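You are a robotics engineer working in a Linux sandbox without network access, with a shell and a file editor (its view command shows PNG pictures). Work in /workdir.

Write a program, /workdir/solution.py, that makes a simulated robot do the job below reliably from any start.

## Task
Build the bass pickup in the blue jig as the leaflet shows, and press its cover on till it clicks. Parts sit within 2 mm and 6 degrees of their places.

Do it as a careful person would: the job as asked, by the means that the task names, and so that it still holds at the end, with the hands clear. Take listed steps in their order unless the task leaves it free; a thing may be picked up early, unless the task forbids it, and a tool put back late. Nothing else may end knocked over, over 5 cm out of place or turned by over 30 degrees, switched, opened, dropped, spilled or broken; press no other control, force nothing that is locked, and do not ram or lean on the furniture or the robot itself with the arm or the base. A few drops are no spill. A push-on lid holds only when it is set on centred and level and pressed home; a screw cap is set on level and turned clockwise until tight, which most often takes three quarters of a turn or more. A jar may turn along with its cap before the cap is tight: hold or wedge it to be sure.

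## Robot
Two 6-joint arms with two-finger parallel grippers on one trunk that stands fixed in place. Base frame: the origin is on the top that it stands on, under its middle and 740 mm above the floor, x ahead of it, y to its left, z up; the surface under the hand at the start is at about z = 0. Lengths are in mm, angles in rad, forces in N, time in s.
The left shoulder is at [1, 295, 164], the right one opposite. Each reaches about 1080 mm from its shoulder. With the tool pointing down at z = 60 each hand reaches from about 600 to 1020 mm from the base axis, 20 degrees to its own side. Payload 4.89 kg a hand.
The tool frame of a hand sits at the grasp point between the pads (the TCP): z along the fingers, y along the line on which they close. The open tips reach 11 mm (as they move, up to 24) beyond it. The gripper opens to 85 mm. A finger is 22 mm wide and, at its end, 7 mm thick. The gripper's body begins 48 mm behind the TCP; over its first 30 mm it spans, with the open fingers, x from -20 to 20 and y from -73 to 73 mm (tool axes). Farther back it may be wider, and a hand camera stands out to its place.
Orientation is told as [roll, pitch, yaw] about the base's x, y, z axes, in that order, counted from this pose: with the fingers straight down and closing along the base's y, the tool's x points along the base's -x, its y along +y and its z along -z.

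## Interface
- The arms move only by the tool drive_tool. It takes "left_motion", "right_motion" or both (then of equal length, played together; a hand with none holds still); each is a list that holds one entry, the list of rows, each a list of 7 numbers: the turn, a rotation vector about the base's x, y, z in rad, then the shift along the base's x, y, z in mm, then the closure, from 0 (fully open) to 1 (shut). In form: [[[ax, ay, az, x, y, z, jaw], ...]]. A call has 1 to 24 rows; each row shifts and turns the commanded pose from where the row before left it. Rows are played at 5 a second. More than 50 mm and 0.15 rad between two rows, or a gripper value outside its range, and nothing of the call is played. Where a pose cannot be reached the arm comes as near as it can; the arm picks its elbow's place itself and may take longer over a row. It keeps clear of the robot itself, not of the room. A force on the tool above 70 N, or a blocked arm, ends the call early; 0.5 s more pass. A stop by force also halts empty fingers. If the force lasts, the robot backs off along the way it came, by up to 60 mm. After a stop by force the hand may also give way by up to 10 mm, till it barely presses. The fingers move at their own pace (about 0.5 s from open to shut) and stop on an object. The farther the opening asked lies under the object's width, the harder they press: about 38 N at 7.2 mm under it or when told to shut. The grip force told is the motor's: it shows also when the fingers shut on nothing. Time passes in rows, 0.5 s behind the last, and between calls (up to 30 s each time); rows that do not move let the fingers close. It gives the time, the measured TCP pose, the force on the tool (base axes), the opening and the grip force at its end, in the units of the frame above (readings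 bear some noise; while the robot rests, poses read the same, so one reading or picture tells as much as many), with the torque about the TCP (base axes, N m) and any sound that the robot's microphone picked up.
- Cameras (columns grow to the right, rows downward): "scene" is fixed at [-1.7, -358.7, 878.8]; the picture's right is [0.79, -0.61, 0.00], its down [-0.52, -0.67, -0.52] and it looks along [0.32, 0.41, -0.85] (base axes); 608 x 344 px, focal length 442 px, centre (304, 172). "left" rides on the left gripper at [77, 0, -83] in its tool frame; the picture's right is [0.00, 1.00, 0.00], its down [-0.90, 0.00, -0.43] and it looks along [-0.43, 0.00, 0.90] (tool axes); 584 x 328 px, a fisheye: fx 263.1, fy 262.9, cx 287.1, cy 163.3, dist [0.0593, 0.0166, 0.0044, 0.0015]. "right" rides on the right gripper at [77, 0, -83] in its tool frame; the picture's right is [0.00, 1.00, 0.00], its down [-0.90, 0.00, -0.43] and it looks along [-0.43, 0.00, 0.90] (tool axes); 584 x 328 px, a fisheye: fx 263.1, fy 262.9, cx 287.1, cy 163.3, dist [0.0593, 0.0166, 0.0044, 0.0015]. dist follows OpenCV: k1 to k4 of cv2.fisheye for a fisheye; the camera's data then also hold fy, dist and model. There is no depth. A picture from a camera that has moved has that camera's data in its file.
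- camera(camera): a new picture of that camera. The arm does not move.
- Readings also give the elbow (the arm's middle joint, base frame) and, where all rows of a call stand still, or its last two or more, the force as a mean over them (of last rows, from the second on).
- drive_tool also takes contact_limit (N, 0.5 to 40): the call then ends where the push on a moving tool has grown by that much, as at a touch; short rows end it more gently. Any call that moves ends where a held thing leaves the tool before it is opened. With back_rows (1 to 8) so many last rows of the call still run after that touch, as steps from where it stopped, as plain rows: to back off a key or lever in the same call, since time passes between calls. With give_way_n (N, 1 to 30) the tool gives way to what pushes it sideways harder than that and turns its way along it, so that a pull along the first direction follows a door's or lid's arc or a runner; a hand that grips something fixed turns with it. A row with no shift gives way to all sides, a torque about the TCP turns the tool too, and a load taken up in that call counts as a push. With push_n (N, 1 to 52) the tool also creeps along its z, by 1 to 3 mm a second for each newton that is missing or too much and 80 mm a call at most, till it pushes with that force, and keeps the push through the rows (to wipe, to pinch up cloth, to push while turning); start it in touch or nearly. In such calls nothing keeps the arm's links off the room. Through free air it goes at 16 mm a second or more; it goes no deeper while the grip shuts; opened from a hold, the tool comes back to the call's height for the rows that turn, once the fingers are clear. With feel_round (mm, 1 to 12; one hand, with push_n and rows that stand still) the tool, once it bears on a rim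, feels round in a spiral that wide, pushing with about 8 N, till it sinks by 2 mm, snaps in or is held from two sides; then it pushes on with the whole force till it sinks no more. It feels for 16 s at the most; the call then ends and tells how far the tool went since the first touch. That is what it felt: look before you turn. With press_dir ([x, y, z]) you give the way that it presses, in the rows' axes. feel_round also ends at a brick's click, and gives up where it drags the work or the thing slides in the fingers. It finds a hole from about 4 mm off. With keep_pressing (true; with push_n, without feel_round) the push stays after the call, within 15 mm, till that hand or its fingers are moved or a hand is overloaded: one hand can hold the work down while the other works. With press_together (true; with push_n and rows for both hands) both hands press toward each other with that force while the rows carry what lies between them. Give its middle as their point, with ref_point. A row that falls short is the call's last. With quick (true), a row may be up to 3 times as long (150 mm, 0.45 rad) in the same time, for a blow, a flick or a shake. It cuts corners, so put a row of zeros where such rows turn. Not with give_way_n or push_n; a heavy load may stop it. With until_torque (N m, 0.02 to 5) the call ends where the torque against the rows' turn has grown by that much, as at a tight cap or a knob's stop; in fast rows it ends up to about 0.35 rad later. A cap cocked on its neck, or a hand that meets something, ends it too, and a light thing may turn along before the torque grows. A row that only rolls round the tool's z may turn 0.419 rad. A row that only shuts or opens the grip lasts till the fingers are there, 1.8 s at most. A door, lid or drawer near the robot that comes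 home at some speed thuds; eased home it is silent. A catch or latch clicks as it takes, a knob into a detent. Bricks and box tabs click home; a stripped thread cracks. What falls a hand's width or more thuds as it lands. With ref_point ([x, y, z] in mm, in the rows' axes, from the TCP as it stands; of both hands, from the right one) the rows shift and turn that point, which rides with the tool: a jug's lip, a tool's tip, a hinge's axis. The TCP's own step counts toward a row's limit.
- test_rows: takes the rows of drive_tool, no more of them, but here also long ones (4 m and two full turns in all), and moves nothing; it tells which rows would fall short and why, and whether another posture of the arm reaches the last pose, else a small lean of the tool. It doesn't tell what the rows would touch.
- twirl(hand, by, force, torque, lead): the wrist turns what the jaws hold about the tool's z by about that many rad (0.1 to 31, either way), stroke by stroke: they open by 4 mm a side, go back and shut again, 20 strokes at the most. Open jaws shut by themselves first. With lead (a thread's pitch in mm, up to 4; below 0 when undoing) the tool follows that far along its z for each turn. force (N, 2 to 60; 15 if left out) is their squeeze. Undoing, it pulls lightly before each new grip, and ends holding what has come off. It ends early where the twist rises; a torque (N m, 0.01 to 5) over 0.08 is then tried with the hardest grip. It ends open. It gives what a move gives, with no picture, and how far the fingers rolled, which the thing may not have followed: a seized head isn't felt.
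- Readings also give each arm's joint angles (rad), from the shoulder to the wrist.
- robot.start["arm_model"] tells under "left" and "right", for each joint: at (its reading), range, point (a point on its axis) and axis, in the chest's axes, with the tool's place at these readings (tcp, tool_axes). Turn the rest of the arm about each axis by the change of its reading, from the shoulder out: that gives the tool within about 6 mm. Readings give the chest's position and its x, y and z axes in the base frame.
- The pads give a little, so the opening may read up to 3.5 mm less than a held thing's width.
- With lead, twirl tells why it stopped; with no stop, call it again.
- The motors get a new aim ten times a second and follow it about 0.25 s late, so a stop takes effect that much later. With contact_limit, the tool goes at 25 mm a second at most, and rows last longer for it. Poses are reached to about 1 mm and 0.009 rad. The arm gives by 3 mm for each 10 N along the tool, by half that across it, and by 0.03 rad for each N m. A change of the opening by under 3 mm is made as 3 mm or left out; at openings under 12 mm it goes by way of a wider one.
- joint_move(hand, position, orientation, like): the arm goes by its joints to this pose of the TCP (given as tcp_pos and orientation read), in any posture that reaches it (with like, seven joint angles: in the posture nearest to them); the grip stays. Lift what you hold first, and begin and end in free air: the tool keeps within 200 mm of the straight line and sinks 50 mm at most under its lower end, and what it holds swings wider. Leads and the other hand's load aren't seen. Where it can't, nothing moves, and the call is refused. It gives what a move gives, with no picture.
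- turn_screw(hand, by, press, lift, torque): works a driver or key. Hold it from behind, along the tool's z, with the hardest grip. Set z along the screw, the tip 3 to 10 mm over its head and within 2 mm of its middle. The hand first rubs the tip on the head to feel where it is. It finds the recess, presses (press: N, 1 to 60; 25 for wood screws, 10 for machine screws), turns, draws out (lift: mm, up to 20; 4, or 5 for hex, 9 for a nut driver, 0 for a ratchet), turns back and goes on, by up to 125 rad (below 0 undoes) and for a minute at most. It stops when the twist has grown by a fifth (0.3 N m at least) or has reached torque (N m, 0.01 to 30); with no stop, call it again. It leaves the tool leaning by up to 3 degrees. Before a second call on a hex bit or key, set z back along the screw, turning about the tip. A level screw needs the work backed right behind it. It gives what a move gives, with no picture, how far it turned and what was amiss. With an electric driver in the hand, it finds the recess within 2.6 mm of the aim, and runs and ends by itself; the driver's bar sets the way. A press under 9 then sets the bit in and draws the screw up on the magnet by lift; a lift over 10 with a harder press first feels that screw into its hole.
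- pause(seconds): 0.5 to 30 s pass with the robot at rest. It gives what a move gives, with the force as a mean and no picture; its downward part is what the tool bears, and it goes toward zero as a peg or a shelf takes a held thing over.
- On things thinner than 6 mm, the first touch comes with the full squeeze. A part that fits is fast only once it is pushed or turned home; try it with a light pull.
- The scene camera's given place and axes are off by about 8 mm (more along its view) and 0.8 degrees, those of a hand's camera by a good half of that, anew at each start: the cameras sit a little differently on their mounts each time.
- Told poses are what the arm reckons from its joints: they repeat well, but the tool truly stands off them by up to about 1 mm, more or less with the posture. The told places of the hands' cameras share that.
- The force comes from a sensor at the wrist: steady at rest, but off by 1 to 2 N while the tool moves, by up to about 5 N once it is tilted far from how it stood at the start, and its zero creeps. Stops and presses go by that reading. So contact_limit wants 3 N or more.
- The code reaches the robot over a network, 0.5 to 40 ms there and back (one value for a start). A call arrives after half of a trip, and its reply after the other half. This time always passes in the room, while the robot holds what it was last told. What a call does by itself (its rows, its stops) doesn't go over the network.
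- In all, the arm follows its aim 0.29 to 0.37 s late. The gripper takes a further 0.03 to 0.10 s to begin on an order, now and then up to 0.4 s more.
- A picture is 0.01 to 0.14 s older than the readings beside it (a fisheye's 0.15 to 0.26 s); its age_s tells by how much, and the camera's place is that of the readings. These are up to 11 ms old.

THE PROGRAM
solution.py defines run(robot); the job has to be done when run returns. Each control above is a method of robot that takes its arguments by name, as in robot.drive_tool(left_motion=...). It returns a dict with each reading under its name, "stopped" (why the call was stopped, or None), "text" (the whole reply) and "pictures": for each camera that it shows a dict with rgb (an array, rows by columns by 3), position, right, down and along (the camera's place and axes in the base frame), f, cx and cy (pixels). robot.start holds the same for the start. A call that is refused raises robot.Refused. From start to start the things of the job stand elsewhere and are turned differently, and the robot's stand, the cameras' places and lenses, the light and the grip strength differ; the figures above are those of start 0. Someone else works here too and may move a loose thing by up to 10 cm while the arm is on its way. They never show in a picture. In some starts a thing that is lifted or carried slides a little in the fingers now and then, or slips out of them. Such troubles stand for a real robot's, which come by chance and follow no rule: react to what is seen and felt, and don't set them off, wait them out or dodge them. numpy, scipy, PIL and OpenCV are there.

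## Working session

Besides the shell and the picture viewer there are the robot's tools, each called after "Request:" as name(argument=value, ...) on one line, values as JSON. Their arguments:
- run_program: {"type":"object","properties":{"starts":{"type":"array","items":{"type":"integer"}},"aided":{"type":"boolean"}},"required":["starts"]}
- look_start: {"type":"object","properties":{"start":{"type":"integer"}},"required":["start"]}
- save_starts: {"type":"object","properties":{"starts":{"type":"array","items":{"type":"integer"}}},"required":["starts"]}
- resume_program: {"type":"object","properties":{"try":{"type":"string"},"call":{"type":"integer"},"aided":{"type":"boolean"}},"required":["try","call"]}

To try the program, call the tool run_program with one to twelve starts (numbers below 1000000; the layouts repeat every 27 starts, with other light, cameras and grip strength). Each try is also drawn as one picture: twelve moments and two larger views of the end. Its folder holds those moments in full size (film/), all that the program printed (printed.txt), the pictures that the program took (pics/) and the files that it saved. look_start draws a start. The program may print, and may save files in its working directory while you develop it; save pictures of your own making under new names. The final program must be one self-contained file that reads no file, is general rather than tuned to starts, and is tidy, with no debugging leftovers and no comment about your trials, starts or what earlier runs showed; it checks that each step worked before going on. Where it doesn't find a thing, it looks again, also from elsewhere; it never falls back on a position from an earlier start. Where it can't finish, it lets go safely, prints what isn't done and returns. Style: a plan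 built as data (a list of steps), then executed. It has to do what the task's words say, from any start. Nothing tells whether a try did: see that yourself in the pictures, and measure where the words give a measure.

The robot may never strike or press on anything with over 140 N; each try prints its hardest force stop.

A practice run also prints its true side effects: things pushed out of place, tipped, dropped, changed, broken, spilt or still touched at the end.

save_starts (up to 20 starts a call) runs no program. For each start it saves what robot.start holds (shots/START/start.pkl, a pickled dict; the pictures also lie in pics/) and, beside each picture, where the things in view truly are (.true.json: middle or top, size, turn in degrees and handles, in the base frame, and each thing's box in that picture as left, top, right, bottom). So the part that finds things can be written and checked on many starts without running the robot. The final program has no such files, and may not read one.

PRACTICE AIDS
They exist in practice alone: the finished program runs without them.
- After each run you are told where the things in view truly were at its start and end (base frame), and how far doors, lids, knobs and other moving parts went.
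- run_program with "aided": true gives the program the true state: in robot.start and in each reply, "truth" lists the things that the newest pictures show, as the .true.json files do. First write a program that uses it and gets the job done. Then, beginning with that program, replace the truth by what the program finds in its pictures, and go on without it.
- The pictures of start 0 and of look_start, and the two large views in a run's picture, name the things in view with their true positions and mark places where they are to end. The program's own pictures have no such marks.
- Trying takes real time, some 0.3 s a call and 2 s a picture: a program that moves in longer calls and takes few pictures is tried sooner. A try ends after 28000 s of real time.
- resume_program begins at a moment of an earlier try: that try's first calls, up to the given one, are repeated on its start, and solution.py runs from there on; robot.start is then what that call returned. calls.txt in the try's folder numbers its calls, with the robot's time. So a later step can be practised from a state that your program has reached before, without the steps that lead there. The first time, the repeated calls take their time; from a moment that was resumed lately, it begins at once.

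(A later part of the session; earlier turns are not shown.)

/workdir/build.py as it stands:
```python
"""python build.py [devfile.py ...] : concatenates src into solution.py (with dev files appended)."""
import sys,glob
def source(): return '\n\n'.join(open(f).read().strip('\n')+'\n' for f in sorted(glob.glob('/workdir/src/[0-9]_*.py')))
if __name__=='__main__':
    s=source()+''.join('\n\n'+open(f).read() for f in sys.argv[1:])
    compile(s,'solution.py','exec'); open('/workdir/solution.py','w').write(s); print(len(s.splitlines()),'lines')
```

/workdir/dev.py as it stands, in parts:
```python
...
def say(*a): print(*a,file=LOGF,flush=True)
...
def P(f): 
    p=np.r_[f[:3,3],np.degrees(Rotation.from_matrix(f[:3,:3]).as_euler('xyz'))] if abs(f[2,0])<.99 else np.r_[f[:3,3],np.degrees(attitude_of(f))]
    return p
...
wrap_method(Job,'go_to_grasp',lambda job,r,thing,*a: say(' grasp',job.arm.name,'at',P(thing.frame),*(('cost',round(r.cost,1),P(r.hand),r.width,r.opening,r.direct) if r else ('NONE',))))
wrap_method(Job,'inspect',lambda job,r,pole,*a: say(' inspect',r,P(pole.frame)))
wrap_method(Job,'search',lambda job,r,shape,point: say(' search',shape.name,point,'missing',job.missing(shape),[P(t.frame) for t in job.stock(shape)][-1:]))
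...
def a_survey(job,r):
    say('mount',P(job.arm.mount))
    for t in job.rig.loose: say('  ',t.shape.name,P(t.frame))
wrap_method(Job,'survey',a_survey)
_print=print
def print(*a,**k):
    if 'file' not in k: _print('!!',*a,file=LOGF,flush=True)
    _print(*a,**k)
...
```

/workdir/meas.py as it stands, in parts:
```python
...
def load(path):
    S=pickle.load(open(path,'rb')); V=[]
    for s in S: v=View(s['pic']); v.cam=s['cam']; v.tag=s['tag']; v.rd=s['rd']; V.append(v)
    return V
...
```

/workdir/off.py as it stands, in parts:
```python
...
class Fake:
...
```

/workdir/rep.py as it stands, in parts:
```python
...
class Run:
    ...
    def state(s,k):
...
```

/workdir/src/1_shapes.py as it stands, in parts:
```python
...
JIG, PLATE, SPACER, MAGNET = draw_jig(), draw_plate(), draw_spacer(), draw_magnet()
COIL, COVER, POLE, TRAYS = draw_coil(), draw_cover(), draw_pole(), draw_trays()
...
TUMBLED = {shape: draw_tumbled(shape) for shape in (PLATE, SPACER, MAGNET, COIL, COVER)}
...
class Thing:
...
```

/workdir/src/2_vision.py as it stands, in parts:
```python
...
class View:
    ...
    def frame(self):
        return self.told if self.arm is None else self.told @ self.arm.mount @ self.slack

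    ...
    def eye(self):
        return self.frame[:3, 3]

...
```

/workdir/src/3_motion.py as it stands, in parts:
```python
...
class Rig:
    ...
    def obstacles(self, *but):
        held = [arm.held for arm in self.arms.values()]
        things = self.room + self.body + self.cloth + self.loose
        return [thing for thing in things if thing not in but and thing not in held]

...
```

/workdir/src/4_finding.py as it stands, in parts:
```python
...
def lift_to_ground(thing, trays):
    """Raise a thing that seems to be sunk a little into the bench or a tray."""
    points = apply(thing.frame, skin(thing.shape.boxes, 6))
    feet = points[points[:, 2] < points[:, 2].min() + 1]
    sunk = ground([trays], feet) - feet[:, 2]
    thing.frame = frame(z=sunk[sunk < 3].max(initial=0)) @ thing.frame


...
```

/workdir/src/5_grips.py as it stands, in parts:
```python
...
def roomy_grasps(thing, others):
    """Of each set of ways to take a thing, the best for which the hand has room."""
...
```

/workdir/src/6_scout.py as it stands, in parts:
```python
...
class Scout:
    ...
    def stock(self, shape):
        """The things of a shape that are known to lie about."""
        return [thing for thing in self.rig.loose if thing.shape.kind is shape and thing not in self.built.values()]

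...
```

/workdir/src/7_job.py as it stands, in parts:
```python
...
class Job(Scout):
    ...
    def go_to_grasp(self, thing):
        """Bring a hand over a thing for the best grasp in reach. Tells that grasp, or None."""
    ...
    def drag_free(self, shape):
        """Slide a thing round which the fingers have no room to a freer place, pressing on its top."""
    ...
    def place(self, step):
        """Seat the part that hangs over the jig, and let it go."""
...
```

```bash
cd /workdir && export OMP_NUM_THREADS=1 OPENBLAS_NUM_THREADS=1 && time python t51.py 017_start101 2>&1 | cut -c1-200
```

```text
    left [503.91 377.41   6.63  11.69  -0.68 140.67] hand [ 49.     0.    29.77   0.     0.   180.  ] 27.6 39.6 6.7 True
baseplate 19 0.2
    right [347.   291.04  14.04  -0.04  -0.2   90.06] hand [  0.     0.    26.22   0.     0.   180.  ] 24.0 36.0 0.8 True
far spacer 38 0.2
    right [391.08 291.1   13.99  -0.03   0.05  90.08] hand [ 0.   -0.   26.22  0.    0.    0.  ] 24.0 36.0 0.7 True
near spacer 55 0.1
    right [306.87 291.43  14.11   0.07  -0.07  90.01] hand [-0.   0.  26.5  0.   0.  -0. ] 12.0 24.0 0.7 True
far magnet 75 0.1
    right [264.83 291.35  14.14   0.09  -0.3   90.25] hand [-0.   0.  26.5  0.   0.   0. ] 12.0 24.0 0.7 True
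near magnet 95 0.1
    right [ 353.67 -119.76    7.36   -0.02   -0.12   90.05] hand [ 0.    0.   31.93 -0.    0.    0.  ] 24.0 36.0 0.7 True
far coil 112 0.1
    right [ 405.74 -119.69    7.55    0.07   -0.14   90.09] hand [ 0.    0.   31.92 -0.    0.   -0.  ] 24.0 36.0 0.7 True
near coil 129 0.2
    right [330.61 -44.73  17.5    0.     0.     0.  ] hand [ 0.   0.  28.9  0.   0.  45. ] 9.5 20.5 0.9 True
far pole piece 1 146 1.0
    right [260.11 -87.91  17.5    0.     0.     0.  ] hand [ 0.   0.  28.9  0.   0.  45. ] 9.5 20.5 0.9 True
far pole piece 2 163 0.8
    right [425.61 -24.23   9.5    0.     0.     0.  ] hand [ 0.   0.  28.9  0.   0.  45. ] 9.5 20.5 1.1 True
far pole piece 3 180 1.1
    right [ 200.61 -153.41    9.5     0.      0.      0.  ] hand [ 0.   0.  28.9  0.   0.  67.5] 9.5 20.5 0.9 True
far pole piece 4 197 0.8
    right [ 198.29 -183.73    9.5     0.      0.      0.  ] hand [ 4.06  4.06 28.32  0.   11.46 45.  ] 9.5 20.5 2.8 True
far pole piece 5 214 0.9
    right [ 384.29 -213.23    9.5     0.      0.      0.  ] hand [ -5.3    2.2   28.32  -0.   -11.46 -22.5 ] 9.5 20.5 3.4 True
near pole piece 1 231 1.2
    right [ 234.11 -223.41    9.5     0.      0.      0.  ] hand [ 0.    5.74 28.32  0.   11.46 90.  ] 9.5 20.5 2.8 True
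near pole piece 2 248 0.8
    right [ 194.94 -224.91    9.5     0.      0.      0.  ] hand [ 4.06  4.06 28.32  0.   11.46 45.  ] 9.5 20.5 2.8 True
near pole piece 3 265 0.7
    right [ 240.79 -255.56    9.5     0.      0.      0.  ] hand [ 4.06  4.06 28.32  0.   11.46 45.  ] 9.5 20.5 2.8 True
near pole piece 4 282 0.5
    right [ 123.29 -225.56    9.5     0.      0.      0.  ] hand [ 8.12  8.12 23.77 -0.   25.78 45.  ] 9.5 20.5 12.1 False
    set down
    right [ 190.1  -124.9     9.5     0.      0.     45.08] hand [ 0.    0.   28.9   0.    0.   -0.08] 9.5 20.5 0.9 True
near pole piece 5 312 1.1
    right [ 467.84 -119.67    7.97   -0.01    0.39   89.88] hand [ -0.    -0.    30.55   0.     0.   180.  ] 56.6 68.6 1.2 True
cover 330 0.3
real	0m10.949s
user	0m10.880s
sys	0m0.062s
```

```bash
cd /workdir && export OMP_NUM_THREADS=1 OPENBLAS_NUM_THREADS=1 && cat > t84.py <<'EOF'
from rep import *
def case(run,k,shape,place,tumbled):
    R=Run(run); job=R.state(k); st=pickle.load(open('shots/0/start.pkl','rb'))
    t=(job.stock(shape) or [None])[0]
    if t is None: print('none in stock; built',list(job.built)); t=Thing(shape,np.eye(4)); job.rig.loose.append(t)
    t.frame=frame(*place[:3],*np.radians(place[3:])); t.shape=TUMBLED[shape] if tumbled else shape
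    lift_to_ground(t,job.rig.bench)
    fk=Fake(st); fk.rd.update(job.rig.reading); job.rig.robot=fk
    for a in job.rig.arms.values(): a.calibrated=True
    print(run,P(t.frame),'grasps',sorted(round(g.cost,1) for g in roomy_grasps(t,job.rig.obstacles(t))))
    g=job.go_to_grasp(t); print('  ',g and (P(g.hand),g.width,g.opening,g.direct))
    if not g: job.drag=lambda t,w: print('drag',w); t0=time.time(); job.drag_free(shape); print(time.time()-t0)
if __name__=='__main__':
    case('028_start156',4,MAGNET,[313.52,191.22,5.28,91.49,-1.57,177.63],True)
    case('028_start158',4,MAGNET,[219.44,180.34,-1.79,0.32,-0.31,65.26],False)
    case('028_start139',2,SPACER,[324.38,26.42,4.86,-27.98,-0.02,14.79],True)
    case('019_start113',17,COVER,[321.12,-32.4,8.96,18.45,0.07,174.53],True)
    case('019_start114',1,SPACER,[246.15,223.4,-0.46,-0.09,-0.02,168.8],False)
EOF
python t84.py 2>&1 | cut -c1-250; grep -v '^   #' runs/028_start156/log.txt | grep -v test: | sed -n '/== 3/,$p' | cut -c1-180 | head -40
```

```text
none in stock; built ['jig', 'baseplate', 'far spacer', 'near spacer', 'far magnet']
028_start156 [313.52 191.22   7.36  91.49  -1.57 177.63] grasps [np.float64(18.4), np.float64(18.4), np.float64(19.5), np.float64(19.5), np.float64(20.4), np.float64(20.4)]
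   (array([334.38, 194.11,  33.61,  -1.49,   1.57,  -2.37]), np.float64(6.1), np.float64(18.1), False)
028_start158 [219.44 180.34   0.27   0.32  -0.31  65.26] grasps [np.float64(1.9), np.float64(1.9), np.float64(3.0), np.float64(3.0), np.float64(3.1), np.float64(3.1), np.float64(3.4), np.float64(3.4), np.float64(4.2), np.float64(4.2), np.float64(4.3)
   (array([219.51, 180.15,  26.77,   0.32,  -0.31,  65.26]), np.float64(12.0), np.float64(24.0), True)
028_start139 [324.38  26.42   5.65 -27.98  -0.02  14.79] grasps []
   None
drag [-75.     0.13   0.  ]
1.4055581092834473
019_start113 [321.12 -32.4    9.03  18.45   0.07 174.53] grasps []
   None
drag [44.79 -4.33  0.  ]
1.3368782997131348
019_start114 [246.15 223.4    0.04  -0.09  -0.02 168.8 ] grasps []
   None
drag [17.97 17.38  0.  ]
0.9411776065826416
== 3 far magnet after call 186 t=266.7 cpu=47
 grasp right at [306.05 290.41  14.16   0.52  -0.01  90.19] cost 0.7 [306.29 290.4   40.66  -0.52   0.01 -89.81] 12.0 24.0 True
 confirm #189 magnet True [306.41 289.55  14.15   0.52  -0.03  90.02] 1.0
 feel_top 0.35
 DROP at row 2
!! far magnet: the magnet slipped out of the fingers
 seek magnet missing 0  [264.11 289.36  16.07  -9.24   0.53  87.93] 0.8
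 search magnet [307.79 119.22  68.5 ] missing 0 [array([264.11, 289.36,  16.07,  -9.24,   0.53,  87.93])]
 grasp right at [263.86 290.51  13.96  -0.31   0.24  90.33] NONE
 grasp right at [264.11 289.36  16.07  -9.24   0.53  87.93] NONE
 review magnet missing 0 poles missing 0
 grasp right at [263.86 290.51  13.96  -0.31   0.24  90.33] NONE
 grasp right at [264.11 289.36  16.07  -9.24   0.53  87.93] NONE
 seek magnet missing 1  [263.86 290.51  13.96  -0.31   0.24  90.33] 0.49
 seek magnet missing 1  [263.86 290.51  13.96  -0.31   0.24  90.33] 0.47
 seek magnet missing 1  [263.86 290.51  13.96  -0.31   0.24  90.33] 0.57
 seek magnet missing 1  [263.86 290.51  13.96  -0.31   0.24  90.33] 0.59
 search magnet [264.15 264.36  16.07] missing 1 [array([263.86, 290.51,  13.96,  -0.31,   0.24,  90.33])]
 drag from [264.11 289.36  16.07  -9.24   0.53  87.93] by [  0.04 -25.     0.  ]
 grasp right at [263.86 290.51  13.96  -0.31   0.24  90.33] cost 0.7 [263.72 290.63  40.46   0.31  -0.24 -89.67] 12.0 24.0 True
 confirm #319 magnet True [263.26 289.98  13.94  -0.32   0.2   88.17] 1.0
 feel_top 0.46
 sight #332 grip [ -0.13  -0.   -26.18   0.    -0.17   0.04] ag 0.63 jig [318.79  92.06  -0.16  -0.    -0.01 125.56] 0.89 off seat [   0.77   -0.06   41.02    0.14    0.18 -179.96]
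 sight #335 grip [ -0.06   0.05 -26.19   0.    -0.21  -0.02] ag 0.71 jig [318.82  91.96  -0.18   0.    -0.01 125.44] 0.88 off seat [ -0.07  -0.4   12.61   0.14   0.15 180.  ]
 insert True (0, 0) err [ 0.18 -0.44  4.49] [-0.29 -0.11  0.07] lowest 5.5
 tamp True [-0.02]
 seat #347 True [ 0.  0.  0.  0.  0. -0.] 0.87
== 4 near magnet after call 347 t=537.4 cpu=116
 seek magnet missing 0 tumbled [313.52 191.22   5.28  91.49  -1.57 177.63] 0.79
 search magnet [363.67 290.35  -0.01] missing 0 [array([313.52, 191.22,   5.28,  91.49,  -1.57, 177.63])]
 review magnet missing 0 poles missing 0
 grasp right at [313.52 191.22   5.28  91.49  -1.57 177.63] NONE
 seek magnet missing 0  [308.09  85.51  31.9   11.09   1.05 125.51] 0.82
 search magnet [338.17 187.06   5.28] missing 0 [array([308.09,  85.51,  31.9 ,  11.09,   1.05, 125.51])]
 drag from [313.52 191.22   5.28  91.49  -1.57 177.63] by [24.65 -4.16  0.  ]
 grasp right at [308.09  85.51  31.9   11.09   1.05 125.51] NONE
 grasp right at [308.09  85.51  31.9   11.09   1.05 125.51] NONE
 grasp right at [308.09  85.51  31.9   11.09   1.05 125.51] NONE
!! Stopped: there is no magnet that a hand can take
!! Not done: near magnet, far coil, near coil, far pole piece 1, far pole piece 2, far pole piece 3, far pole piece 4, far pole piece 5, near pole piece 1, near pole piece 2, near 
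```

```bash
cd /workdir && cp -r src src_old8 && cat cfg.py && python - <<'EOF'
s=open('dev.py').read()
s=s.replace("say(' inspect',r,P(pole.frame))","say(' inspect',round(r,2),len(pole.views),P(pole.frame))")
s=s.replace("for t in job.rig.loose: say('  ',t.shape.name,P(t.frame))","for t in job.rig.loose: say('  ',t.shape.name,P(t.frame))\n    say('bench',P(job.rig.bench.frame),'cloth',[np.r_[c.shape.low,c.shape.high].round() for c in job.rig.cloth])")
open('dev.py','w').write(s)
EOF
python build.py dev.py cfg.py
```

```text
STOP_AT=99; DROPS=(2,1)
2343 lines
```

Request:
run_program(starts=[167,163,166,170,173,176,180,181,183,184,186,187])

```text
start 167: the program ran to its end; ended at 946 s after 639 calls; force stops 0; side effects: none; picture: runs/029_start167/film.png
truly, at the start (base frame, mm): blue pickup jig middle [314.0, 52.0, 17.0], turned 174.0 degrees; brass baseplate middle [460.0, 290.0, 25.0], turned -90.0 degrees; white spacer frame middle [347.0, 290.0, 18.0], turned -90.0 degrees; grey magnet bar middle [265.0, 290.0, 18.0], turned -90.0 degrees; copper-wound coil middle [353.0, -120.0, 15.0], turned -90.0 degrees; white spacer frame middle [391.0, 290.0, 18.0], turned -90.0 degrees; grey magnet bar middle [307.0, 290.0, 18.0], turned -90.0 degrees; copper-wound coil middle [405.0, -120.0, 15.0], turned -90.0 degrees; steel pole piece middle [351.0, -42.0, 18.0], turned 84.0 degrees; steel pole piece middle [375.0, -219.0, 10.0], turned -78.0 degrees; steel pole piece middle [279.0, -244.0, 10.0], turned -14.0 degrees; steel pole piece middle [199.0, -119.0, 10.0], turned -55.0 degrees; steel pole piece middle [235.0, -241.0, 10.0], turned -160.0 degrees; steel pole piece middle [485.0, -203.0, 18.0], turned 113.0 degrees;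 steel pole piece middle [514.0, -205.0, 10.0], turned 169.0 degrees; steel pole piece middle [200.0, -202.0, 10.0], turned -11.0 degrees
truly, at the end (base frame, mm): blue pickup jig middle [314.0, 52.0, 17.0], turned 175.0 degrees; brass baseplate middle [315.0, 53.0, 38.0], turned -5.0 degrees; white spacer frame middle [313.0, 40.0, 34.0], turned -5.0 degrees; grey magnet bar middle [316.0, 65.0, 34.0], turned -6.0 degrees; copper-wound coil middle [314.0, 41.0, 43.0], turned -5.0 degrees; white spacer frame middle [316.0, 65.0, 34.0], turned -6.0 degrees; grey magnet bar middle [314.0, 40.0, 34.0], turned -5.0 degrees; copper-wound coil middle [316.0, 65.0, 43.0], turned -6.0 degrees; steel pole piece middle [350.0, 37.0, 46.0], turned 78.0 degrees; steel pole piece middle [279.0, 44.0, 46.0], turned -61.0 degrees; steel pole piece middle [335.0, 64.0, 46.0], turned -19.0 degrees; steel pole piece middle [314.0, 40.0, 46.0], turned -61.0 degrees; steel pole piece middle [316.0, 66.0, 46.0], turned 147.0 degrees; steel pole piece middle [353.0, 62.0, 46.0], turned -164.0 degrees; steel pole piece middle [299.0, 67.0, 46.0], turned -106.0 degrees; steel pole piece middle [296.0, 43.0, 46.0], turned 73.0 degrees
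near magnet: the magnet slipped out of the fingers
far coil: the coil slipped out of the fingers
far pole piece 4: the pole piece slipped out of the fingers
The pickup is built and its cover is on.

start 163: the simulator could not run this start; take another

start 166: the program did not end by itself; ended at 350 s after 233 calls; force stops 0; side effects: none; picture: runs/029_start166/film.png
truly, at the start (base frame, mm): blue pickup jig middle [326.0, -35.0, 17.0], turned -165.0 degrees; brass baseplate middle [460.0, 140.0, 25.0], turned -90.0 degrees; white spacer frame middle [347.0, 140.0, 18.0], turned -90.0 degrees; grey magnet bar middle [265.0, 140.0, 18.0], turned -90.0 degrees; copper-wound coil middle [353.0, -270.0, 15.0], turned -90.0 degrees; white spacer frame middle [391.0, 140.0, 18.0], turned -90.0 degrees; grey magnet bar middle [307.0, 140.0, 18.0], turned -90.0 degrees; copper-wound coil middle [405.0, -270.0, 15.0], turned -90.0 degrees; steel pole piece middle [388.0, -369.0, 10.0], turned -90.0 degrees; steel pole piece middle [293.0, -171.0, 10.0], turned 36.0 degrees; steel pole piece middle [201.0, -347.0, 10.0], turned -125.0 degrees; steel pole piece middle [173.0, -412.0, 10.0], turned 136.0 degrees; steel pole piece middle [331.0, -399.0, 10.0], turned 41.0 degrees; steel pole piece middle [262.0, -169.0, 5.0], turned 180.0 degrees; steel pole piece middle [354.0, -354.0, 18.0], turned -69.0 degrees; steel pole piece middle [295.0, -412.0, 10.0], turned 153.0 degrees
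truly, at the end (base frame, mm): blue pickup jig middle [326.0, -35.0, 17.0], turned -165.0 degrees; brass baseplate middle [326.0, -34.0, 38.0], turned -165.0 degrees; white spacer frame middle [319.0, -31.0, 43.0], turned -165.0 degrees; grey magnet bar middle [265.0, 140.0, 18.0], turned -90.0 degrees; copper-wound coil middle [353.0, -270.0, 15.0], turned -90.0 degrees; white spacer frame middle [391.0, 140.0, 18.0], turned -90.0 degrees; grey magnet bar middle [307.0, 140.0, 18.0], turned -90.0 degrees; copper-wound coil middle [405.0, -270.0, 15.0], turned -90.0 degrees; steel pole piece middle [388.0, -369.0, 10.0], turned -90.0 degrees; steel pole piece middle [293.0, -171.0, 10.0], turned 36.0 degrees; steel pole piece middle [201.0, -347.0, 10.0], turned -125.0 degrees; steel pole piece middle [173.0, -412.0, 10.0], turned 136.0 degrees; steel pole piece middle [331.0, -399.0, 10.0], turned 41.0 degrees; steel pole piece middle [262.0, -169.0, 5.0], turned 180.0 degrees; steel pole piece middle [354.0, -354.0, 18.0], turned -69.0 degrees; steel pole piece middle [295.0, -412.0, 10.0], turned 153.0 degrees
far spacer: the spacer slipped out of the fingers
far spacer: the spacer is no longer where it was

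start 170: the program ran to its end; ended at 2351 s after 1433 calls; force stops 0; side effects: none; picture: runs/029_start170/film.png
truly, at the start (base frame, mm): blue pickup jig middle [303.0, -104.0, 17.0], turned 107.0 degrees; brass baseplate middle [460.0, 90.0, 25.0], turned -90.0 degrees; white spacer frame middle [347.0, 90.0, 18.0], turned -90.0 degrees; grey magnet bar middle [265.0, 90.0, 18.0], turned -90.0 degrees; copper-wound coil middle [353.0, -320.0, 15.0], turned -90.0 degrees; white spacer frame middle [391.0, 90.0, 18.0], turned -90.0 degrees; grey magnet bar middle [307.0, 90.0, 18.0], turned -90.0 degrees; copper-wound coil middle [405.0, -320.0, 15.0], turned -90.0 degrees; steel pole piece middle [472.0, -221.0, 10.0], turned -125.0 degrees; steel pole piece middle [338.0, -224.0, 5.0], turned -1.0 degrees; steel pole piece middle [207.0, -357.0, 10.0], turned -38.0 degrees; steel pole piece middle [202.0, -318.0, 10.0], turned 144.0 degrees; steel pole piece middle [313.0, -463.0, 10.0], turned 164.0 degrees; steel pole piece middle [300.0, -256.0, 18.0], turned -180.0 degrees; steel pole piece middle [241.0, -221.0, 10.0], turned 3.0 degrees; steel pole piece middle [253.0, -428.0, 10.0], turned 24.0 degrees
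truly, at the end (base frame, mm): blue pickup jig middle [303.0, -104.0, 17.0], turned 107.0 degrees; brass baseplate middle [303.0, -103.0, 38.0], turned 107.0 degrees; white spacer frame middle [291.0, -107.0, 34.0], turned -73.0 degrees; grey magnet bar middle [291.0, -107.0, 34.0], turned -74.0 degrees; copper-wound coil middle [291.0, -107.0, 43.0], turned -74.0 degrees; white spacer frame middle [315.0, -100.0, 34.0], turned -74.0 degrees; grey magnet bar middle [317.0, -100.0, 37.0], turned -73.0 degrees; copper-wound coil middle [315.0, -100.0, 49.0], turned -74.0 degrees; steel pole piece middle [472.0, -221.0, 10.0], turned -125.0 degrees; steel pole piece middle [338.0, -224.0, 5.0], turned -1.0 degrees; steel pole piece middle [207.0, -357.0, 10.0], turned -38.0 degrees; steel pole piece middle [202.0, -318.0, 10.0], turned 144.0 degrees; steel pole piece middle [313.0, -463.0, 10.0], turned 164.0 degrees; steel pole piece middle [300.0, -256.0, 18.0], turned -180.0 degrees; steel pole piece middle [241.0, -221.0, 10.0], turned 3.0 degrees; steel pole piece middle [253.0, -428.0, 10.0], turned 24.0 degrees
baseplate: the baseplate slipped out of the fingers
baseplate: the baseplate slipped out of the fingers
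baseplate: the baseplate slipped out of the fingers
near spacer: the spacer slipped out of the fingers
far magnet: the magnet slipped out of the fingers
far magnet: the magnet slipped out of the fingers
near magnet: the magnet slipped out of the fingers
near magnet: the magnet slipped out of the fingers
near coil: the coil is not in its seat
near coil: the coil is not in its seat
near coil: the coil is not in its seat
near coil: the coil is not in its seat
near coil: the coil is not in its seat
near coil: the coil is not in its seat
near coil: the coil is not in its seat
near coil: the coil is not in its seat
near coil: the coil is not in its seat
near coil: the coil is not in its seat
near coil: the coil is not in its seat
near coil: the coil is not in its seat
near coil: the coil is not in its seat
near coil: the coil is not in its seat
Stopped: the near coil could not be fitted
Not done: near coil, far pole piece 1, far pole piece 2, far pole piece 3, far pole piece 4, far pole piece 5, near pole piece 1, near pole piece 2, near pole piece 3, near pole piece 4, near pole piece 5, cover

start 173: the program ran to its end; ended at 1151 s after 802 calls; force stops 0; side effects: none; picture: runs/029_start173/film.png
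truly, at the start (base frame, mm): blue pickup jig middle [360.0, 85.0, 17.0], turned -90.0 degrees; brass baseplate middle [460.0, 290.0, 25.0], turned -90.0 degrees; white spacer frame middle [347.0, 290.0, 18.0], turned -90.0 degrees; grey magnet bar middle [265.0, 290.0, 18.0], turned -90.0 degrees; copper-wound coil middle [366.0, -87.0, 15.0], turned -89.0 degrees; white spacer frame middle [391.0, 290.0, 18.0], turned -90.0 degrees; grey magnet bar middle [307.0, 290.0, 18.0], turned -90.0 degrees; copper-wound coil middle [405.0, -120.0, 15.0], turned -90.0 degrees; steel pole piece middle [310.0, -28.0, 10.0], turned -92.0 degrees; steel pole piece middle [397.0, -39.0, 18.0], turned 2.0 degrees; steel pole piece middle [322.0, -202.0, 18.0], turned 177.0 degrees; steel pole piece middle [270.0, -234.0, 10.0], turned -24.0 degrees; steel pole piece middle [221.0, -167.0, 10.0], turned -83.0 degrees; steel pole piece middle [414.0, -203.0, 18.0], turned -92.0 degrees; steel pole piece middle [300.0, -88.0, 18.0], turned -180.0 degrees; steel pole piece middle [222.0, -145.0, 5.0], turned -24.0 degrees
truly, at the end (base frame, mm): blue pickup jig middle [360.0, 85.0, 17.0], turned -90.0 degrees; brass baseplate middle [359.0, 86.0, 38.0], turned -90.0 degrees; white spacer frame middle [347.0, 86.0, 34.0], turned -90.0 degrees; grey magnet bar middle [347.0, 86.0, 34.0], turned -90.0 degrees; copper-wound coil middle [372.0, 85.0, 43.0], turned -90.0 degrees; white spacer frame middle [372.0, 86.0, 34.0], turned -90.0 degrees; grey magnet bar middle [372.0, 86.0, 34.0], turned -90.0 degrees; copper-wound coil middle [347.0, 86.0, 43.0], turned -90.0 degrees; steel pole piece middle [372.0, 103.0, 46.0], turned -93.0 degrees; steel pole piece middle [372.0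, 121.0, 46.0], turned 3.0 degrees; steel pole piece middle [372.0, 49.0, 46.0], turned 176.0 degrees; steel pole piece middle [347.0, 86.0, 46.0], turned -24.0 degrees; steel pole piece middle [347.0, 122.0, 46.0], turned -80.0 degrees; steel pole piece middle [372.0, 68.0, 46.0], turned -161.0 degrees; steel pole piece middle [372.0, 85.0, 46.0], turned 180.0 degrees; steel pole piece middle [347.0, 50.0, 46.0], turned -145.0 degrees
baseplate: the baseplate slipped out of the fingers
baseplate: the baseplate is no longer where it was
near spacer: the spacer slipped out of the fingers
far coil: the coil slipped out of the fingers
far pole piece 3: the pole piece slipped out of the fingers
The pickup is built and its cover is on.

start 176: the program ran to its end; ended at 717 s after 518 calls; force stops 0; side effects: none; picture: runs/029_start176/film.png
truly, at the start (base frame, mm): blue pickup jig middle [269.0, 170.0, 17.0], turned -10.0 degrees; brass baseplate middle [403.0, 350.0, 25.0], turned -89.0 degrees; white spacer frame middle [290.0, 347.0, 18.0], turned -89.0 degrees; grey magnet bar middle [208.0, 345.0, 18.0], turned -89.0 degrees; copper-wound coil middle [317.0, -22.0, 15.0], turned -90.0 degrees; white spacer frame middle [334.0, 348.0, 18.0], turned -89.0 degrees; grey magnet bar middle [250.0, 346.0, 18.0], turned -89.0 degrees; copper-wound coil middle [359.0, -61.0, 15.0], turned -89.0 degrees; steel pole piece middle [318.0, -114.0, 18.0], turned -19.0 degrees; steel pole piece middle [302.0, -162.0, 10.0], turned 28.0 degrees; steel pole piece middle [153.0, -63.0, 10.0], turned 106.0 degrees; steel pole piece middle [166.0, -126.0, 10.0], turned -134.0 degrees; steel pole piece middle [213.0, -96.0, 18.0], turned 56.0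 degrees; steel pole piece middle [167.0, 16.0, 10.0], turned -139.0 degrees; steel pole piece middle [374.0, -170.0, 5.0], turned -3.0 degrees; steel pole piece middle [254.0, -64.0, 18.0], turned -179.0 degrees
truly, at the end (base frame, mm): blue pickup jig middle [269.0, 170.0, 17.0], turned -10.0 degrees; brass baseplate middle [269.0, 171.0, 38.0], turned -10.0 degrees; white spacer frame middle [271.0, 184.0, 34.0], turned -10.0 degrees; grey magnet bar middle [271.0, 183.0, 34.0], turned -9.0 degrees; copper-wound coil middle [294.0, 87.0, 7.0], turned -9.0 degrees; white spacer frame middle [266.0, 159.0, 34.0], turned -9.0 degrees; grey magnet bar middle [266.0, 159.0, 34.0], turned -10.0 degrees; copper-wound coil middle [359.0, -61.0, 15.0], turned -89.0 degrees; steel pole piece middle [318.0, -114.0, 18.0], turned -19.0 degrees; steel pole piece middle [302.0, -162.0, 10.0], turned 28.0 degrees; steel pole piece middle [153.0, -63.0, 10.0], turned 106.0 degrees; steel pole piece middle [166.0, -126.0, 10.0], turned -134.0 degrees; steel pole piece middle [213.0, -96.0, 18.0], turned 56.0 degrees; steel pole piece middle [167.0, 16.0, 10.0], turned -139.0 degrees; steel pole piece middle [374.0, -170.0, 5.0], turned -3.0 degrees; steel pole piece middle [254.0, -64.0, 18.0], turned -179.0 degrees
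far magnet: the magnet slipped out of the fingers
near magnet: the fingers missed the magnet
far coil: the coil slipped out of the fingers
far coil: the hand met something before it got to the coil
far coil: the hand met something before it got to the coil
far coil: the hand met something before it got to the coil
far coil: the hand met something before it got to the coil
far coil: the hand met something before it got to the coil
far coil: the hand met something before it got to the coil
far coil: the hand met something before it got to the coil
far coil: the hand met something before it got to the coil
far coil: the hand met something before it got to the coil
far coil: the hand met something before it got to the coil
far coil: the hand met something before it got to the coil
far coil: the hand met something before it got to the coil
far coil: the hand met something before it got to the coil
Stopped: the far coil could not be fitted
Not done: far coil, near coil, far pole piece 1, far pole piece 2, far pole piece 3, far pole piece 4, far pole piece 5, near pole piece 1, near pole piece 2, near pole piece 3, near pole piece 4, near pole piece 5, cover

start 180: the program ran to its end; ended at 961 s after 653 calls; force stops 0; side effects: none; picture: runs/029_start180/film.png
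truly, at the start (base frame, mm): blue pickup jig middle [310.0, 135.0, 17.0], turned -90.0 degrees; brass baseplate middle [449.0, 416.0, 18.0], turned -13.0 degrees; white spacer frame middle [297.0, 340.0, 18.0], turned -90.0 degrees; grey magnet bar middle [215.0, 340.0, 18.0], turned -90.0 degrees; copper-wound coil middle [303.0, -70.0, 15.0], turned -90.0 degrees; white spacer frame middle [341.0, 340.0, 18.0], turned -90.0 degrees; grey magnet bar middle [257.0, 340.0, 18.0], turned -90.0 degrees; copper-wound coil middle [355.0, -70.0, 15.0], turned -90.0 degrees; steel pole piece middle [244.0, 24.0, 10.0], turned -149.0 degrees; steel pole piece middle [315.0, -161.0, 10.0], turned 175.0 degrees; steel pole piece middle [233.0, -215.0, 10.0], turned -121.0 degrees; steel pole piece middle [329.0, 24.0, 5.0], turned 180.0 degrees; steel pole piece middle [250.0, -70.0, 18.0], turned 180.0 degrees; steel pole piece middle [237.0, -166.0, 10.0], turned 12.0 degrees; steel pole piece middle [181.0, -101.0, 18.0], turned -91.0 degrees; black pickup cover middle [417.0, -70.0, 19.0], turned -90.0 degrees
truly, at the end (base frame, mm): blue pickup jig middle [310.0, 135.0, 17.0], turned -90.0 degrees; brass baseplate middle [311.0, 135.0, 38.0], turned -90.0 degrees; white spacer frame middle [298.0, 136.0, 34.0], turned -90.0 degrees; grey magnet bar middle [299.0, 135.0, 34.0], turned -90.0 degrees; copper-wound coil middle [324.0, 136.0, 43.0], turned -90.0 degrees; white spacer frame middle [323.0, 135.0, 34.0], turned -90.0 degrees; grey magnet bar middle [324.0, 135.0, 34.0], turned -90.0 degrees; copper-wound coil middle [298.0, 135.0, 43.0], turned -90.0 degrees; steel pole piece middle [324.0, 171.0, 46.0], turned -149.0 degrees; steel pole piece middle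 [298.0, 99.0, 46.0], turned 11.0 degrees; steel pole piece middle [324.0, 153.0, 46.0], turned 180.0 degrees; steel pole piece middle [324.0, 118.0, 46.0], turned -68.0 degrees; black pickup cover middle [311.0, 135.0, 42.0], turned -90.0 degrees
baseplate: the baseplate is not in its seat
near spacer: the spacer slipped out of the fingers
far coil: the coil slipped out of the fingers
far pole piece 3: the pole piece slipped out of the fingers
The pickup is built and its cover is on.

start 181: the program ran to its end; ended at 1294 s after 878 calls; force stops 0; side effects: none; picture: runs/029_start181/film.png
truly, at the start (base frame, mm): blue pickup jig middle [310.0, 135.0, 17.0], turned -90.0 degrees; brass baseplate middle [443.0, 404.0, 20.0], turned 17.0 degrees; white spacer frame middle [297.0, 340.0, 18.0], turned -90.0 degrees; grey magnet bar middle [215.0, 340.0, 18.0], turned -90.0 degrees; copper-wound coil middle [303.0, -70.0, 15.0], turned -90.0 degrees; white spacer frame middle [341.0, 340.0, 18.0], turned -90.0 degrees; grey magnet bar middle [257.0, 340.0, 18.0], turned -90.0 degrees; copper-wound coil middle [355.0, -70.0, 15.0], turned -90.0 degrees; steel pole piece middle [393.0, 25.0, 10.0], turned 121.0 degrees; steel pole piece middle [180.0, 26.0, 10.0], turned 120.0 degrees; steel pole piece middle [148.0, -63.0, 10.0], turned 109.0 degrees; steel pole piece middle [211.0, -71.0, 18.0], turned -9.0 degrees; steel pole piece middle [269.0, -183.0, 10.0], turned -21.0 degrees; steel pole piece middle [320.0, -150.0, 18.0], turned 96.0 degrees; steel pole piece middle [186.0, -35.0, 18.0], turned 101.0 degrees; steel pole piece middle [168.0, -168.0, 10.0], turned 2.0 degrees
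truly, at the end (base frame, mm): blue pickup jig middle [310.0, 135.0, 17.0], turned -90.0 degrees; brass baseplate middle [311.0, 136.0, 38.0], turned 90.0 degrees; white spacer frame middle [323.0, 136.0, 34.0], turned -90.0 degrees; grey magnet bar middle [298.0, 136.0, 34.0], turned -90.0 degrees; copper-wound coil middle [323.0, 136.0, 43.0], turned -90.0 degrees; white spacer frame middle [298.0, 135.0, 34.0], turned -90.0 degrees; grey magnet bar middle [324.0, 136.0, 34.0], turned -90.0 degrees; copper-wound coil middle [298.0, 136.0, 43.0], turned -90.0 degrees; steel pole piece middle [323.0, 171.0, 46.0], turned 122.0 degrees; steel pole piece middle [323.0, 153.0, 46.0], turned 121.0 degrees; steel pole piece middle [298.0, 118.0, 46.0], turned -167.0 degrees; steel pole piece middle [298.0, 172.0, 46.0], turned -52.0 degrees; steel pole piece middle [323.0, 135.0, 46.0], turned 101.0 degrees; black pickup cover middle [311.0, 136.0, 42.0], turned -90.0 degrees
far spacer: the spacer slipped out of the fingers
near spacer: the spacer slipped out of the fingers
near spacer: the hand met something before it got to the spacer
near spacer: the hand met something before it got to the spacer
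near spacer: the hand met something before it got to the spacer
near spacer: the hand met something before it got to the spacer
far magnet: the magnet is no longer where it was
near magnet: the magnet is no longer where it was
far pole piece 4: the pole piece slipped out of the fingers
The pickup is built and its cover is on.

start 183: the program ran to its end; ended at 1062 s after 761 calls; force stops 0; side effects: none; picture: runs/029_start183/film.png
truly, at the start (base frame, mm): blue pickup jig middle [319.0, 92.0, 17.0], turned 125.0 degrees; brass baseplate middle [460.0, 290.0, 25.0], turned -90.0 degrees; white spacer frame middle [347.0, 290.0, 18.0], turned -90.0 degrees; grey magnet bar middle [265.0, 290.0, 18.0], turned -90.0 degrees; copper-wound coil middle [353.0, -120.0, 15.0], turned -90.0 degrees; white spacer frame middle [391.0, 290.0, 18.0], turned -90.0 degrees; grey magnet bar middle [307.0, 290.0, 18.0], turned -90.0 degrees; copper-wound coil middle [405.0, -120.0, 15.0], turned -90.0 degrees; steel pole piece middle [346.0, -43.0, 18.0], turned 110.0 degrees; steel pole piece middle [281.0, -16.0, 5.0], turned -177.0 degrees; steel pole piece middle [207.0, -127.0, 10.0], turned 95.0 degrees; steel pole piece middle [288.0, -214.0, 10.0], turned 126.0 degrees; steel pole piece middle [229.0, -263.0, 10.0], turned -174.0 degrees; steel pole piece middle [311.0, -30.0, 10.0], turned 95.0 degrees; steel pole piece middle [451.0, -200.0, 18.0], turned -163.0 degrees; steel pole piece middle [316.0, -243.0, 10.0], turned 88.0 degrees
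truly, at the end (base frame, mm): blue pickup jig middle [319.0, 92.0, 17.0], turned 125.0 degrees; brass baseplate middle [320.0, 92.0, 38.0], turned -55.0 degrees; white spacer frame middle [310.0, 85.0, 34.0], turned -55.0 degrees; grey magnet bar middle [331.0, 99.0, 34.0], turned -55.0 degrees; copper-wound coil middle [330.0, 99.0, 43.0], turned -54.0 degrees; white spacer frame middle [330.0, 99.0, 34.0], turned -54.0 degrees; grey magnet bar middle [311.0, 85.0, 34.0], turned -55.0 degrees; copper-wound coil middle [310.0, 84.0, 43.0], turned -54.0 degrees; steel pole piece middle [320.0, 114.0, 46.0], turned 71.0 degrees; steel pole piece middle [309.0, 128.0, 46.0], turned -130.0 degrees; steel pole piece middle [331.0, 55.0, 46.0], turned 131.0 degrees; steel pole piece middle [320.0, 69.0, 46.0], turned 159.0 degrees; steel pole piece middle [351.0, 69.0, 46.0], turned 133.0 degrees; steel pole piece middle [330.0, 99.0, 46.0], turned 117.0 degrees; steel pole piece middle [299.0, 98.0, 46.0], turned -131.0 degrees; steel pole piece middle [289.0, 113.0, 46.0], turned 78.0 degrees
far spacer: the spacer slipped out of the fingers
near spacer: the spacer slipped out of the fingers
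far coil: the hand met something before it got to the coil
far pole piece 1: the pole piece slipped out of the fingers
near pole piece 4: the pole piece slipped out of the fingers
The pickup is built and its cover is on.

start 184: the program ran to its end; ended at 1072 s after 728 calls; force stops 0; side effects: none; picture: runs/029_start184/film.png
truly, at the start (base frame, mm): blue pickup jig middle [321.0, 107.0, 17.0], turned -4.0 degrees; brass baseplate middle [460.0, 290.0, 25.0], turned -90.0 degrees; white spacer frame middle [347.0, 290.0, 18.0], turned -90.0 degrees; grey magnet bar middle [265.0, 290.0, 18.0], turned -90.0 degrees; copper-wound coil middle [353.0, -120.0, 15.0], turned -90.0 degrees; white spacer frame middle [391.0, 290.0, 18.0], turned -90.0 degrees; grey magnet bar middle [307.0, 290.0, 18.0], turned -90.0 degrees; copper-wound coil middle [405.0, -120.0, 15.0], turned -90.0 degrees; steel pole piece middle [347.0, -38.0, 18.0], turned -152.0 degrees; steel pole piece middle [383.0, -198.0, 18.0], turned -85.0 degrees; steel pole piece middle [297.0, -262.0, 10.0], turned -65.0 degrees; steel pole piece middle [217.0, -115.0, 10.0], turned 39.0 degrees; steel pole piece middle [206.0, -257.0, 10.0], turned 170.0 degrees; steel pole piece middle [217.0, -45.0, 5.0], turned 91.0 degrees; steel pole piece middle [386.0, -24.0, 10.0], turned 151.0 degrees; steel pole piece middle [273.0, -228.0, 10.0], turned -111.0 degrees
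truly, at the end (base frame, mm): blue pickup jig middle [321.0, 107.0, 17.0], turned -4.0 degrees; brass baseplate middle [322.0, 108.0, 38.0], turned -4.0 degrees; white spacer frame middle [323.0, 121.0, 34.0], turned -4.0 degrees; grey magnet bar middle [323.0, 120.0, 34.0], turned -4.0 degrees; copper-wound coil middle [323.0, 121.0, 43.0], turned -4.0 degrees; white spacer frame middle [321.0, 95.0, 34.0], turned -4.0 degrees; grey magnet bar middle [321.0, 95.0, 34.0], turned -4.0 degrees; copper-wound coil middle [321.0, 96.0, 43.0], turned -4.0 degrees; steel pole piece middle [287.0, 123.0, 46.0], turned -156.0 degrees; steel pole piece middle [359.0, 118.0, 46.0], turned -66.0 degrees; steel pole piece middle [322.0, 95.0, 46.0], turned -69.0 degrees; steel pole piece middle [323.0, 120.0, 46.0], turned 34.0 degrees; steel pole piece middle [340.0, 95.0, 46.0], turned 142.0 degrees; steel pole piece middle [357.0, 93.0, 46.0], turned 56.0 degrees; steel pole piece middle [305.0, 122.0, 46.0], turned 147.0 degrees; steel pole piece middle [286.0, 98.0, 46.0], turned -115.0 degrees
far magnet: the magnet slipped out of the fingers
near magnet: the fingers missed the magnet
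near magnet: the magnet slipped out of the fingers
near pole piece 5: the fingers missed the pole piece
near pole piece 5: the pole piece slipped out of the fingers
The pickup is built and its cover is on.

start 186: the program ran to its end; ended at 1585 s after 1204 calls; force stops 0; side effects: none; picture: runs/029_start186/film.png
truly, at the start (base frame, mm): blue pickup jig middle [278.0, 138.0, 17.0], turned 73.0 degrees; brass baseplate middle [466.0, 394.0, 18.0], turned 178.0 degrees; white spacer frame middle [297.0, 340.0, 18.0], turned -90.0 degrees; grey magnet bar middle [215.0, 340.0, 18.0], turned -90.0 degrees; copper-wound coil middle [303.0, -70.0, 15.0], turned -90.0 degrees; white spacer frame middle [341.0, 340.0, 18.0], turned -90.0 degrees; grey magnet bar middle [257.0, 340.0, 18.0], turned -90.0 degrees; copper-wound coil middle [355.0, -70.0, 15.0], turned -90.0 degrees; steel pole piece middle [173.0, 3.0, 10.0], turned -39.0 degrees; steel pole piece middle [294.0, -168.0, 10.0], turned 171.0 degrees; steel pole piece middle [209.0, -196.0, 10.0], turned 175.0 degrees; steel pole piece middle [150.0, -63.0, 10.0], turned 160.0 degrees; steel pole piece middle [44.0, -209.0, 10.0], turned -19.0 degrees; steel pole piece middle [186.0, -39.0, 18.0], turned -62.0 degrees; steel pole piece middle [313.0, 19.0, 10.0], turned 30.0 degrees; steel pole piece middle [272.0, -198.0, 10.0], turned 127.0 degrees
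truly, at the end (base frame, mm): blue pickup jig middle [278.0, 138.0, 17.0], turned 73.0 degrees; brass baseplate middle [277.0, 138.0, 38.0], turned -107.0 degrees; white spacer frame middle [266.0, 141.0, 34.0], turned -107.0 degrees; grey magnet bar middle [289.0, 135.0, 34.0], turned -106.0 degrees; copper-wound coil middle [265.0, 141.0, 43.0], turned -107.0 degrees; white spacer frame middle [289.0, 134.0, 34.0], turned -107.0 degrees; grey magnet bar middle [266.0, 141.0, 34.0], turned -107.0 degrees; copper-wound coil middle [289.0, 134.0, 43.0], turned -107.0 degrees; steel pole piece middle [260.0, 125.0, 46.0], turned -123.0 degrees; steel pole piece middle [139.0, 45.0, 5.0], turned -135.0 degrees; steel pole piece middle [265.0, 142.0, 46.0], turned -56.0 degrees; steel pole piece middle [254.0, 107.0, 46.0], turned -80.0 degrees; black pickup cover middle [417.0, -70.0, 19.0], turned -90.0 degrees
near spacer: the spacer slipped out of the fingers
far magnet: the magnet slipped out of the fingers
far pole piece 1: the pole piece is not in its seat
far pole piece 4: the pole piece slipped out of the fingers
near pole piece 5: the hand met something before it got to the pole piece
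near pole piece 5: the fingers missed the pole piece
near pole piece 5: the hand met something before it got to the pole piece
Stopped: the near pole piece 5 could not be fitted
Not done: near pole piece 5, cover

start 187: the program ran to its end; ended at 985 s after 682 calls; force stops 0; side effects: none; picture: runs/029_start187/film.png
truly, at the start (base frame, mm): blue pickup jig middle [310.0, 135.0, 17.0], turned -90.0 degrees; brass baseplate middle [410.0, 340.0, 25.0], turned -90.0 degrees; white spacer frame middle [297.0, 340.0, 18.0], turned -90.0 degrees; grey magnet bar middle [215.0, 340.0, 18.0], turned -90.0 degrees; copper-wound coil middle [303.0, -70.0, 15.0], turned -90.0 degrees; white spacer frame middle [341.0, 340.0, 18.0], turned -90.0 degrees; grey magnet bar middle [257.0, 340.0, 18.0], turned -90.0 degrees; copper-wound coil middle [355.0, -70.0, 15.0], turned -90.0 degrees; steel pole piece middle [239.0, 30.0, 10.0], turned -74.0 degrees; steel pole piece middle [297.0, -153.0, 18.0], turned -98.0 degrees; steel pole piece middle [161.0, -129.0, 5.0], turned 115.0 degrees; steel pole piece middle [168.0, -167.0, 10.0], turned -148.0 degrees; steel pole piece middle [186.0, -65.0, 18.0], turned 31.0 degrees; steel pole piece middle [250.0, -6.0, 18.0], turned -180.0 degrees; steel pole piece middle [185.0, 14.0, 18.0], turned -147.0 degrees; steel pole piece middle [250.0, -70.0, 18.0], turned -180.0 degrees
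truly, at the end (base frame, mm): blue pickup jig middle [310.0, 135.0, 17.0], turned -90.0 degrees; brass baseplate middle [310.0, 135.0, 38.0], turned -90.0 degrees; white spacer frame middle [323.0, 136.0, 34.0], turned -90.0 degrees; grey magnet bar middle [298.0, 136.0, 34.0], turned -90.0 degrees; copper-wound coil middle [323.0, 136.0, 43.0], turned -90.0 degrees; white spacer frame middle [298.0, 136.0, 34.0], turned -90.0 degrees; grey magnet bar middle [323.0, 136.0, 34.0], turned -89.0 degrees; copper-wound coil middle [298.0, 136.0, 43.0], turned -90.0 degrees; steel pole piece middle [323.0, 171.0, 46.0], turned -77.0 degrees; steel pole piece middle [297.0, 153.0, 46.0], turned -100.0 degrees; steel pole piece middle [298.0, 100.0, 46.0], turned -124.0 degrees; steel pole piece middle [298.0, 117.0, 46.0], turned -125.0 degrees; steel pole piece middle [322.0, 99.0, 46.0], turned 31.0 degrees; steel pole piece middle [323.0, 153.0, 46.0], turned 180.0 degrees; steel pole piece middle [323.0, 135.0, 46.0], turned -147.0 degrees; steel pole piece middle [323.0, 118.0, 46.0], turned -180.0 degrees
far spacer: the spacer slipped out of the fingers
near spacer: the spacer slipped out of the fingers
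near pole piece 1: the pole piece slipped out of the fingers
The pickup is built and its cover is on.
```

```bash
cd /workdir; for s in 166 170 176 186; do echo "=== $s"; grep -v '^   #' runs/029_start$s/log.txt | grep -v test: | grep -v '^   [a-z]' | cut -c1-190 > /tmp/l$s.txt; wc -l /tmp/l$s.txt; done; cat /tmp/l166.txt; tail -5 runs/029_start166/log.txt | cut -c1-250; tail -5 runs/029_start166/calls.txt | cut -c1-200; ls runs/029_start166
```

```text
=== 166
28 /tmp/l166.txt
=== 170
287 /tmp/l170.txt
=== 176
131 /tmp/l176.txt
=== 186
228 /tmp/l186.txt
DROP {1: 4.9, 6: 2.2, 9: 4.0}
 inspect 0.36 4 [ 304.9  -367.59    4.75   90.     95.55]
 inspect 0.42 4 [ 261.4  -168.59    4.75   90.     90.  ]
mount [-2.07  1.46 -2.32  0.17 -0.13  0.42]
bench [364.47 -65.07  -0.01  -0.     0.     0.03] cloth [array([ 418., -713.,    0.,  694., -377.,  162.])]
== 0 baseplate after call 76 t=118.2 cpu=43
 grasp right at [459.99 140.19  14.33  -0.28  -0.05  90.  ] cost 1.5 [459.91 140.17  30.35  -0.28  -0.05  90.  ] 58.0 70.0 True
 confirm #79 baseplate True [459.73 140.84  14.48  -0.28  -0.11  89.93] 0.87
 sight #88 grip [ -0.27  -0.04 -16.     0.    -0.48  -0.01] ag 0.78 jig [ 326.51  -35.17    0.      0.01    0.01 -164.89] 0.77 off seat [   0.2   -83.55   25.74   -0.24   -0.18 -179.95]
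 sight #91 grip [ -0.42   0.05 -15.89   0.01  -0.44  -0.05] ag 0.95 jig [ 326.36  -34.61    0.08   -0.     -0.02 -165.03] 0.69 off seat [   0.4     0.39   11.78   -0.02   -0.18 -179.83]
 insert True (0, 0) err [-0.09  0.01 -0.27] [0.12 0.18 0.1 ] lowest 0.0
 tamp True [0.02]
 seat #104 True [-0.35 -0.01  0.    0.    0.    0.09] 0.93
== 1 far spacer after call 104 t=158.4 cpu=44
 grasp right at [346.8  140.39  14.73   0.33  -0.07  90.12] cost 0.8 [346.95 140.36  40.96   0.33  -0.07  90.12] 24.0 36.0 True
 confirm #107 spacer True [347.13 140.25  14.69   0.33  -0.04  90.  ] 0.94
 sight #116 grip [  0.1    0.14 -25.56  -0.02  -0.08  -0.02] ag 0.87 jig [ 326.28  -34.77   -0.1     0.      0.01 -164.87] 0.93 off seat [ -0.74   0.71  40.81  -0.04  -0.1  179.68]
 DROP at row -1
!! far spacer: the spacer slipped out of the fingers
 tamp False [-3.7]
 seek spacer missing 0  [383.92 130.38  29.44   0.01  -0.26  89.84] 0.6
 search spacer [330.16 -46.34  63.04] missing 0 [array([383.92, 130.38,  29.44,   0.01,  -0.26,  89.84])]
 grasp right at [383.92 130.38  29.44   0.01  -0.26  89.84] cost 0.7 [383.92 130.26  55.66  -0.01   0.26 -90.16] 24.0 36.0 True
 confirm #136 spacer False [391.08 126.42  29.48   0.01  -0.24  89.87] 0.01
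!! far spacer: the spacer is no longer where it was
 seek spacer missing 1  [390.94 140.37  14.47   0.03   0.05  90.06] 0.89
 seek spacer missing 1  [390.94 140.37  14.47   0.03   0.05  90.06] 0.87
 seek spacer missing 1  [390.94 140.37  14.47   0.03   0.05  90.06] 0.87
   #222 r n8 d [  15.37 -102.03   -0.01]  -> [ 230.  -374.9  129.9] [  0 257   9] F [ 0.3  0.3 -1.1] w 85.1  
   #225 r n14 d [ 65.66 -53.97  -0.01]  -> [ 296.  -428.3  129.8] [   -2   244 -1558] F [ 0.9  0.2 -0.9] w 85.1  
   #228 r n24 d [129.56 107.74  40.16]  -> [ 425.1 -320.2  170.2] [  -2  248 1573] F [-0.3 -0.3  0.7] w 85.1  
   #229 r n3 d [  0.     0.   -40.14]  -> [ 424.8 -320.7  130.2] [  -2  246 1571] F [-0.1  0.   1.2] w 85.1  
   #232 r n8 d [61.81 14.16 -0.1 ]  -> [ 486.9 -306.1  130.3] [   3  248 2356] F [-0.3  0.6  1.2] w 85.1  
229 347.4 s drive_tool
230 347.4 s camera
231 347.4 s test_rows
232 349.7 s drive_tool
233 349.7 s camera
calls.txt
film
film.png
log.txt
o079_confirm.jpg
o088_sight.jpg
o091_sight.jpg
o104_seat.jpg
o107_confirm.jpg
o116_sight.jpg
o136_confirm.jpg
pics
printed.txt
solution.py
state00.pkl
state01.pkl
```

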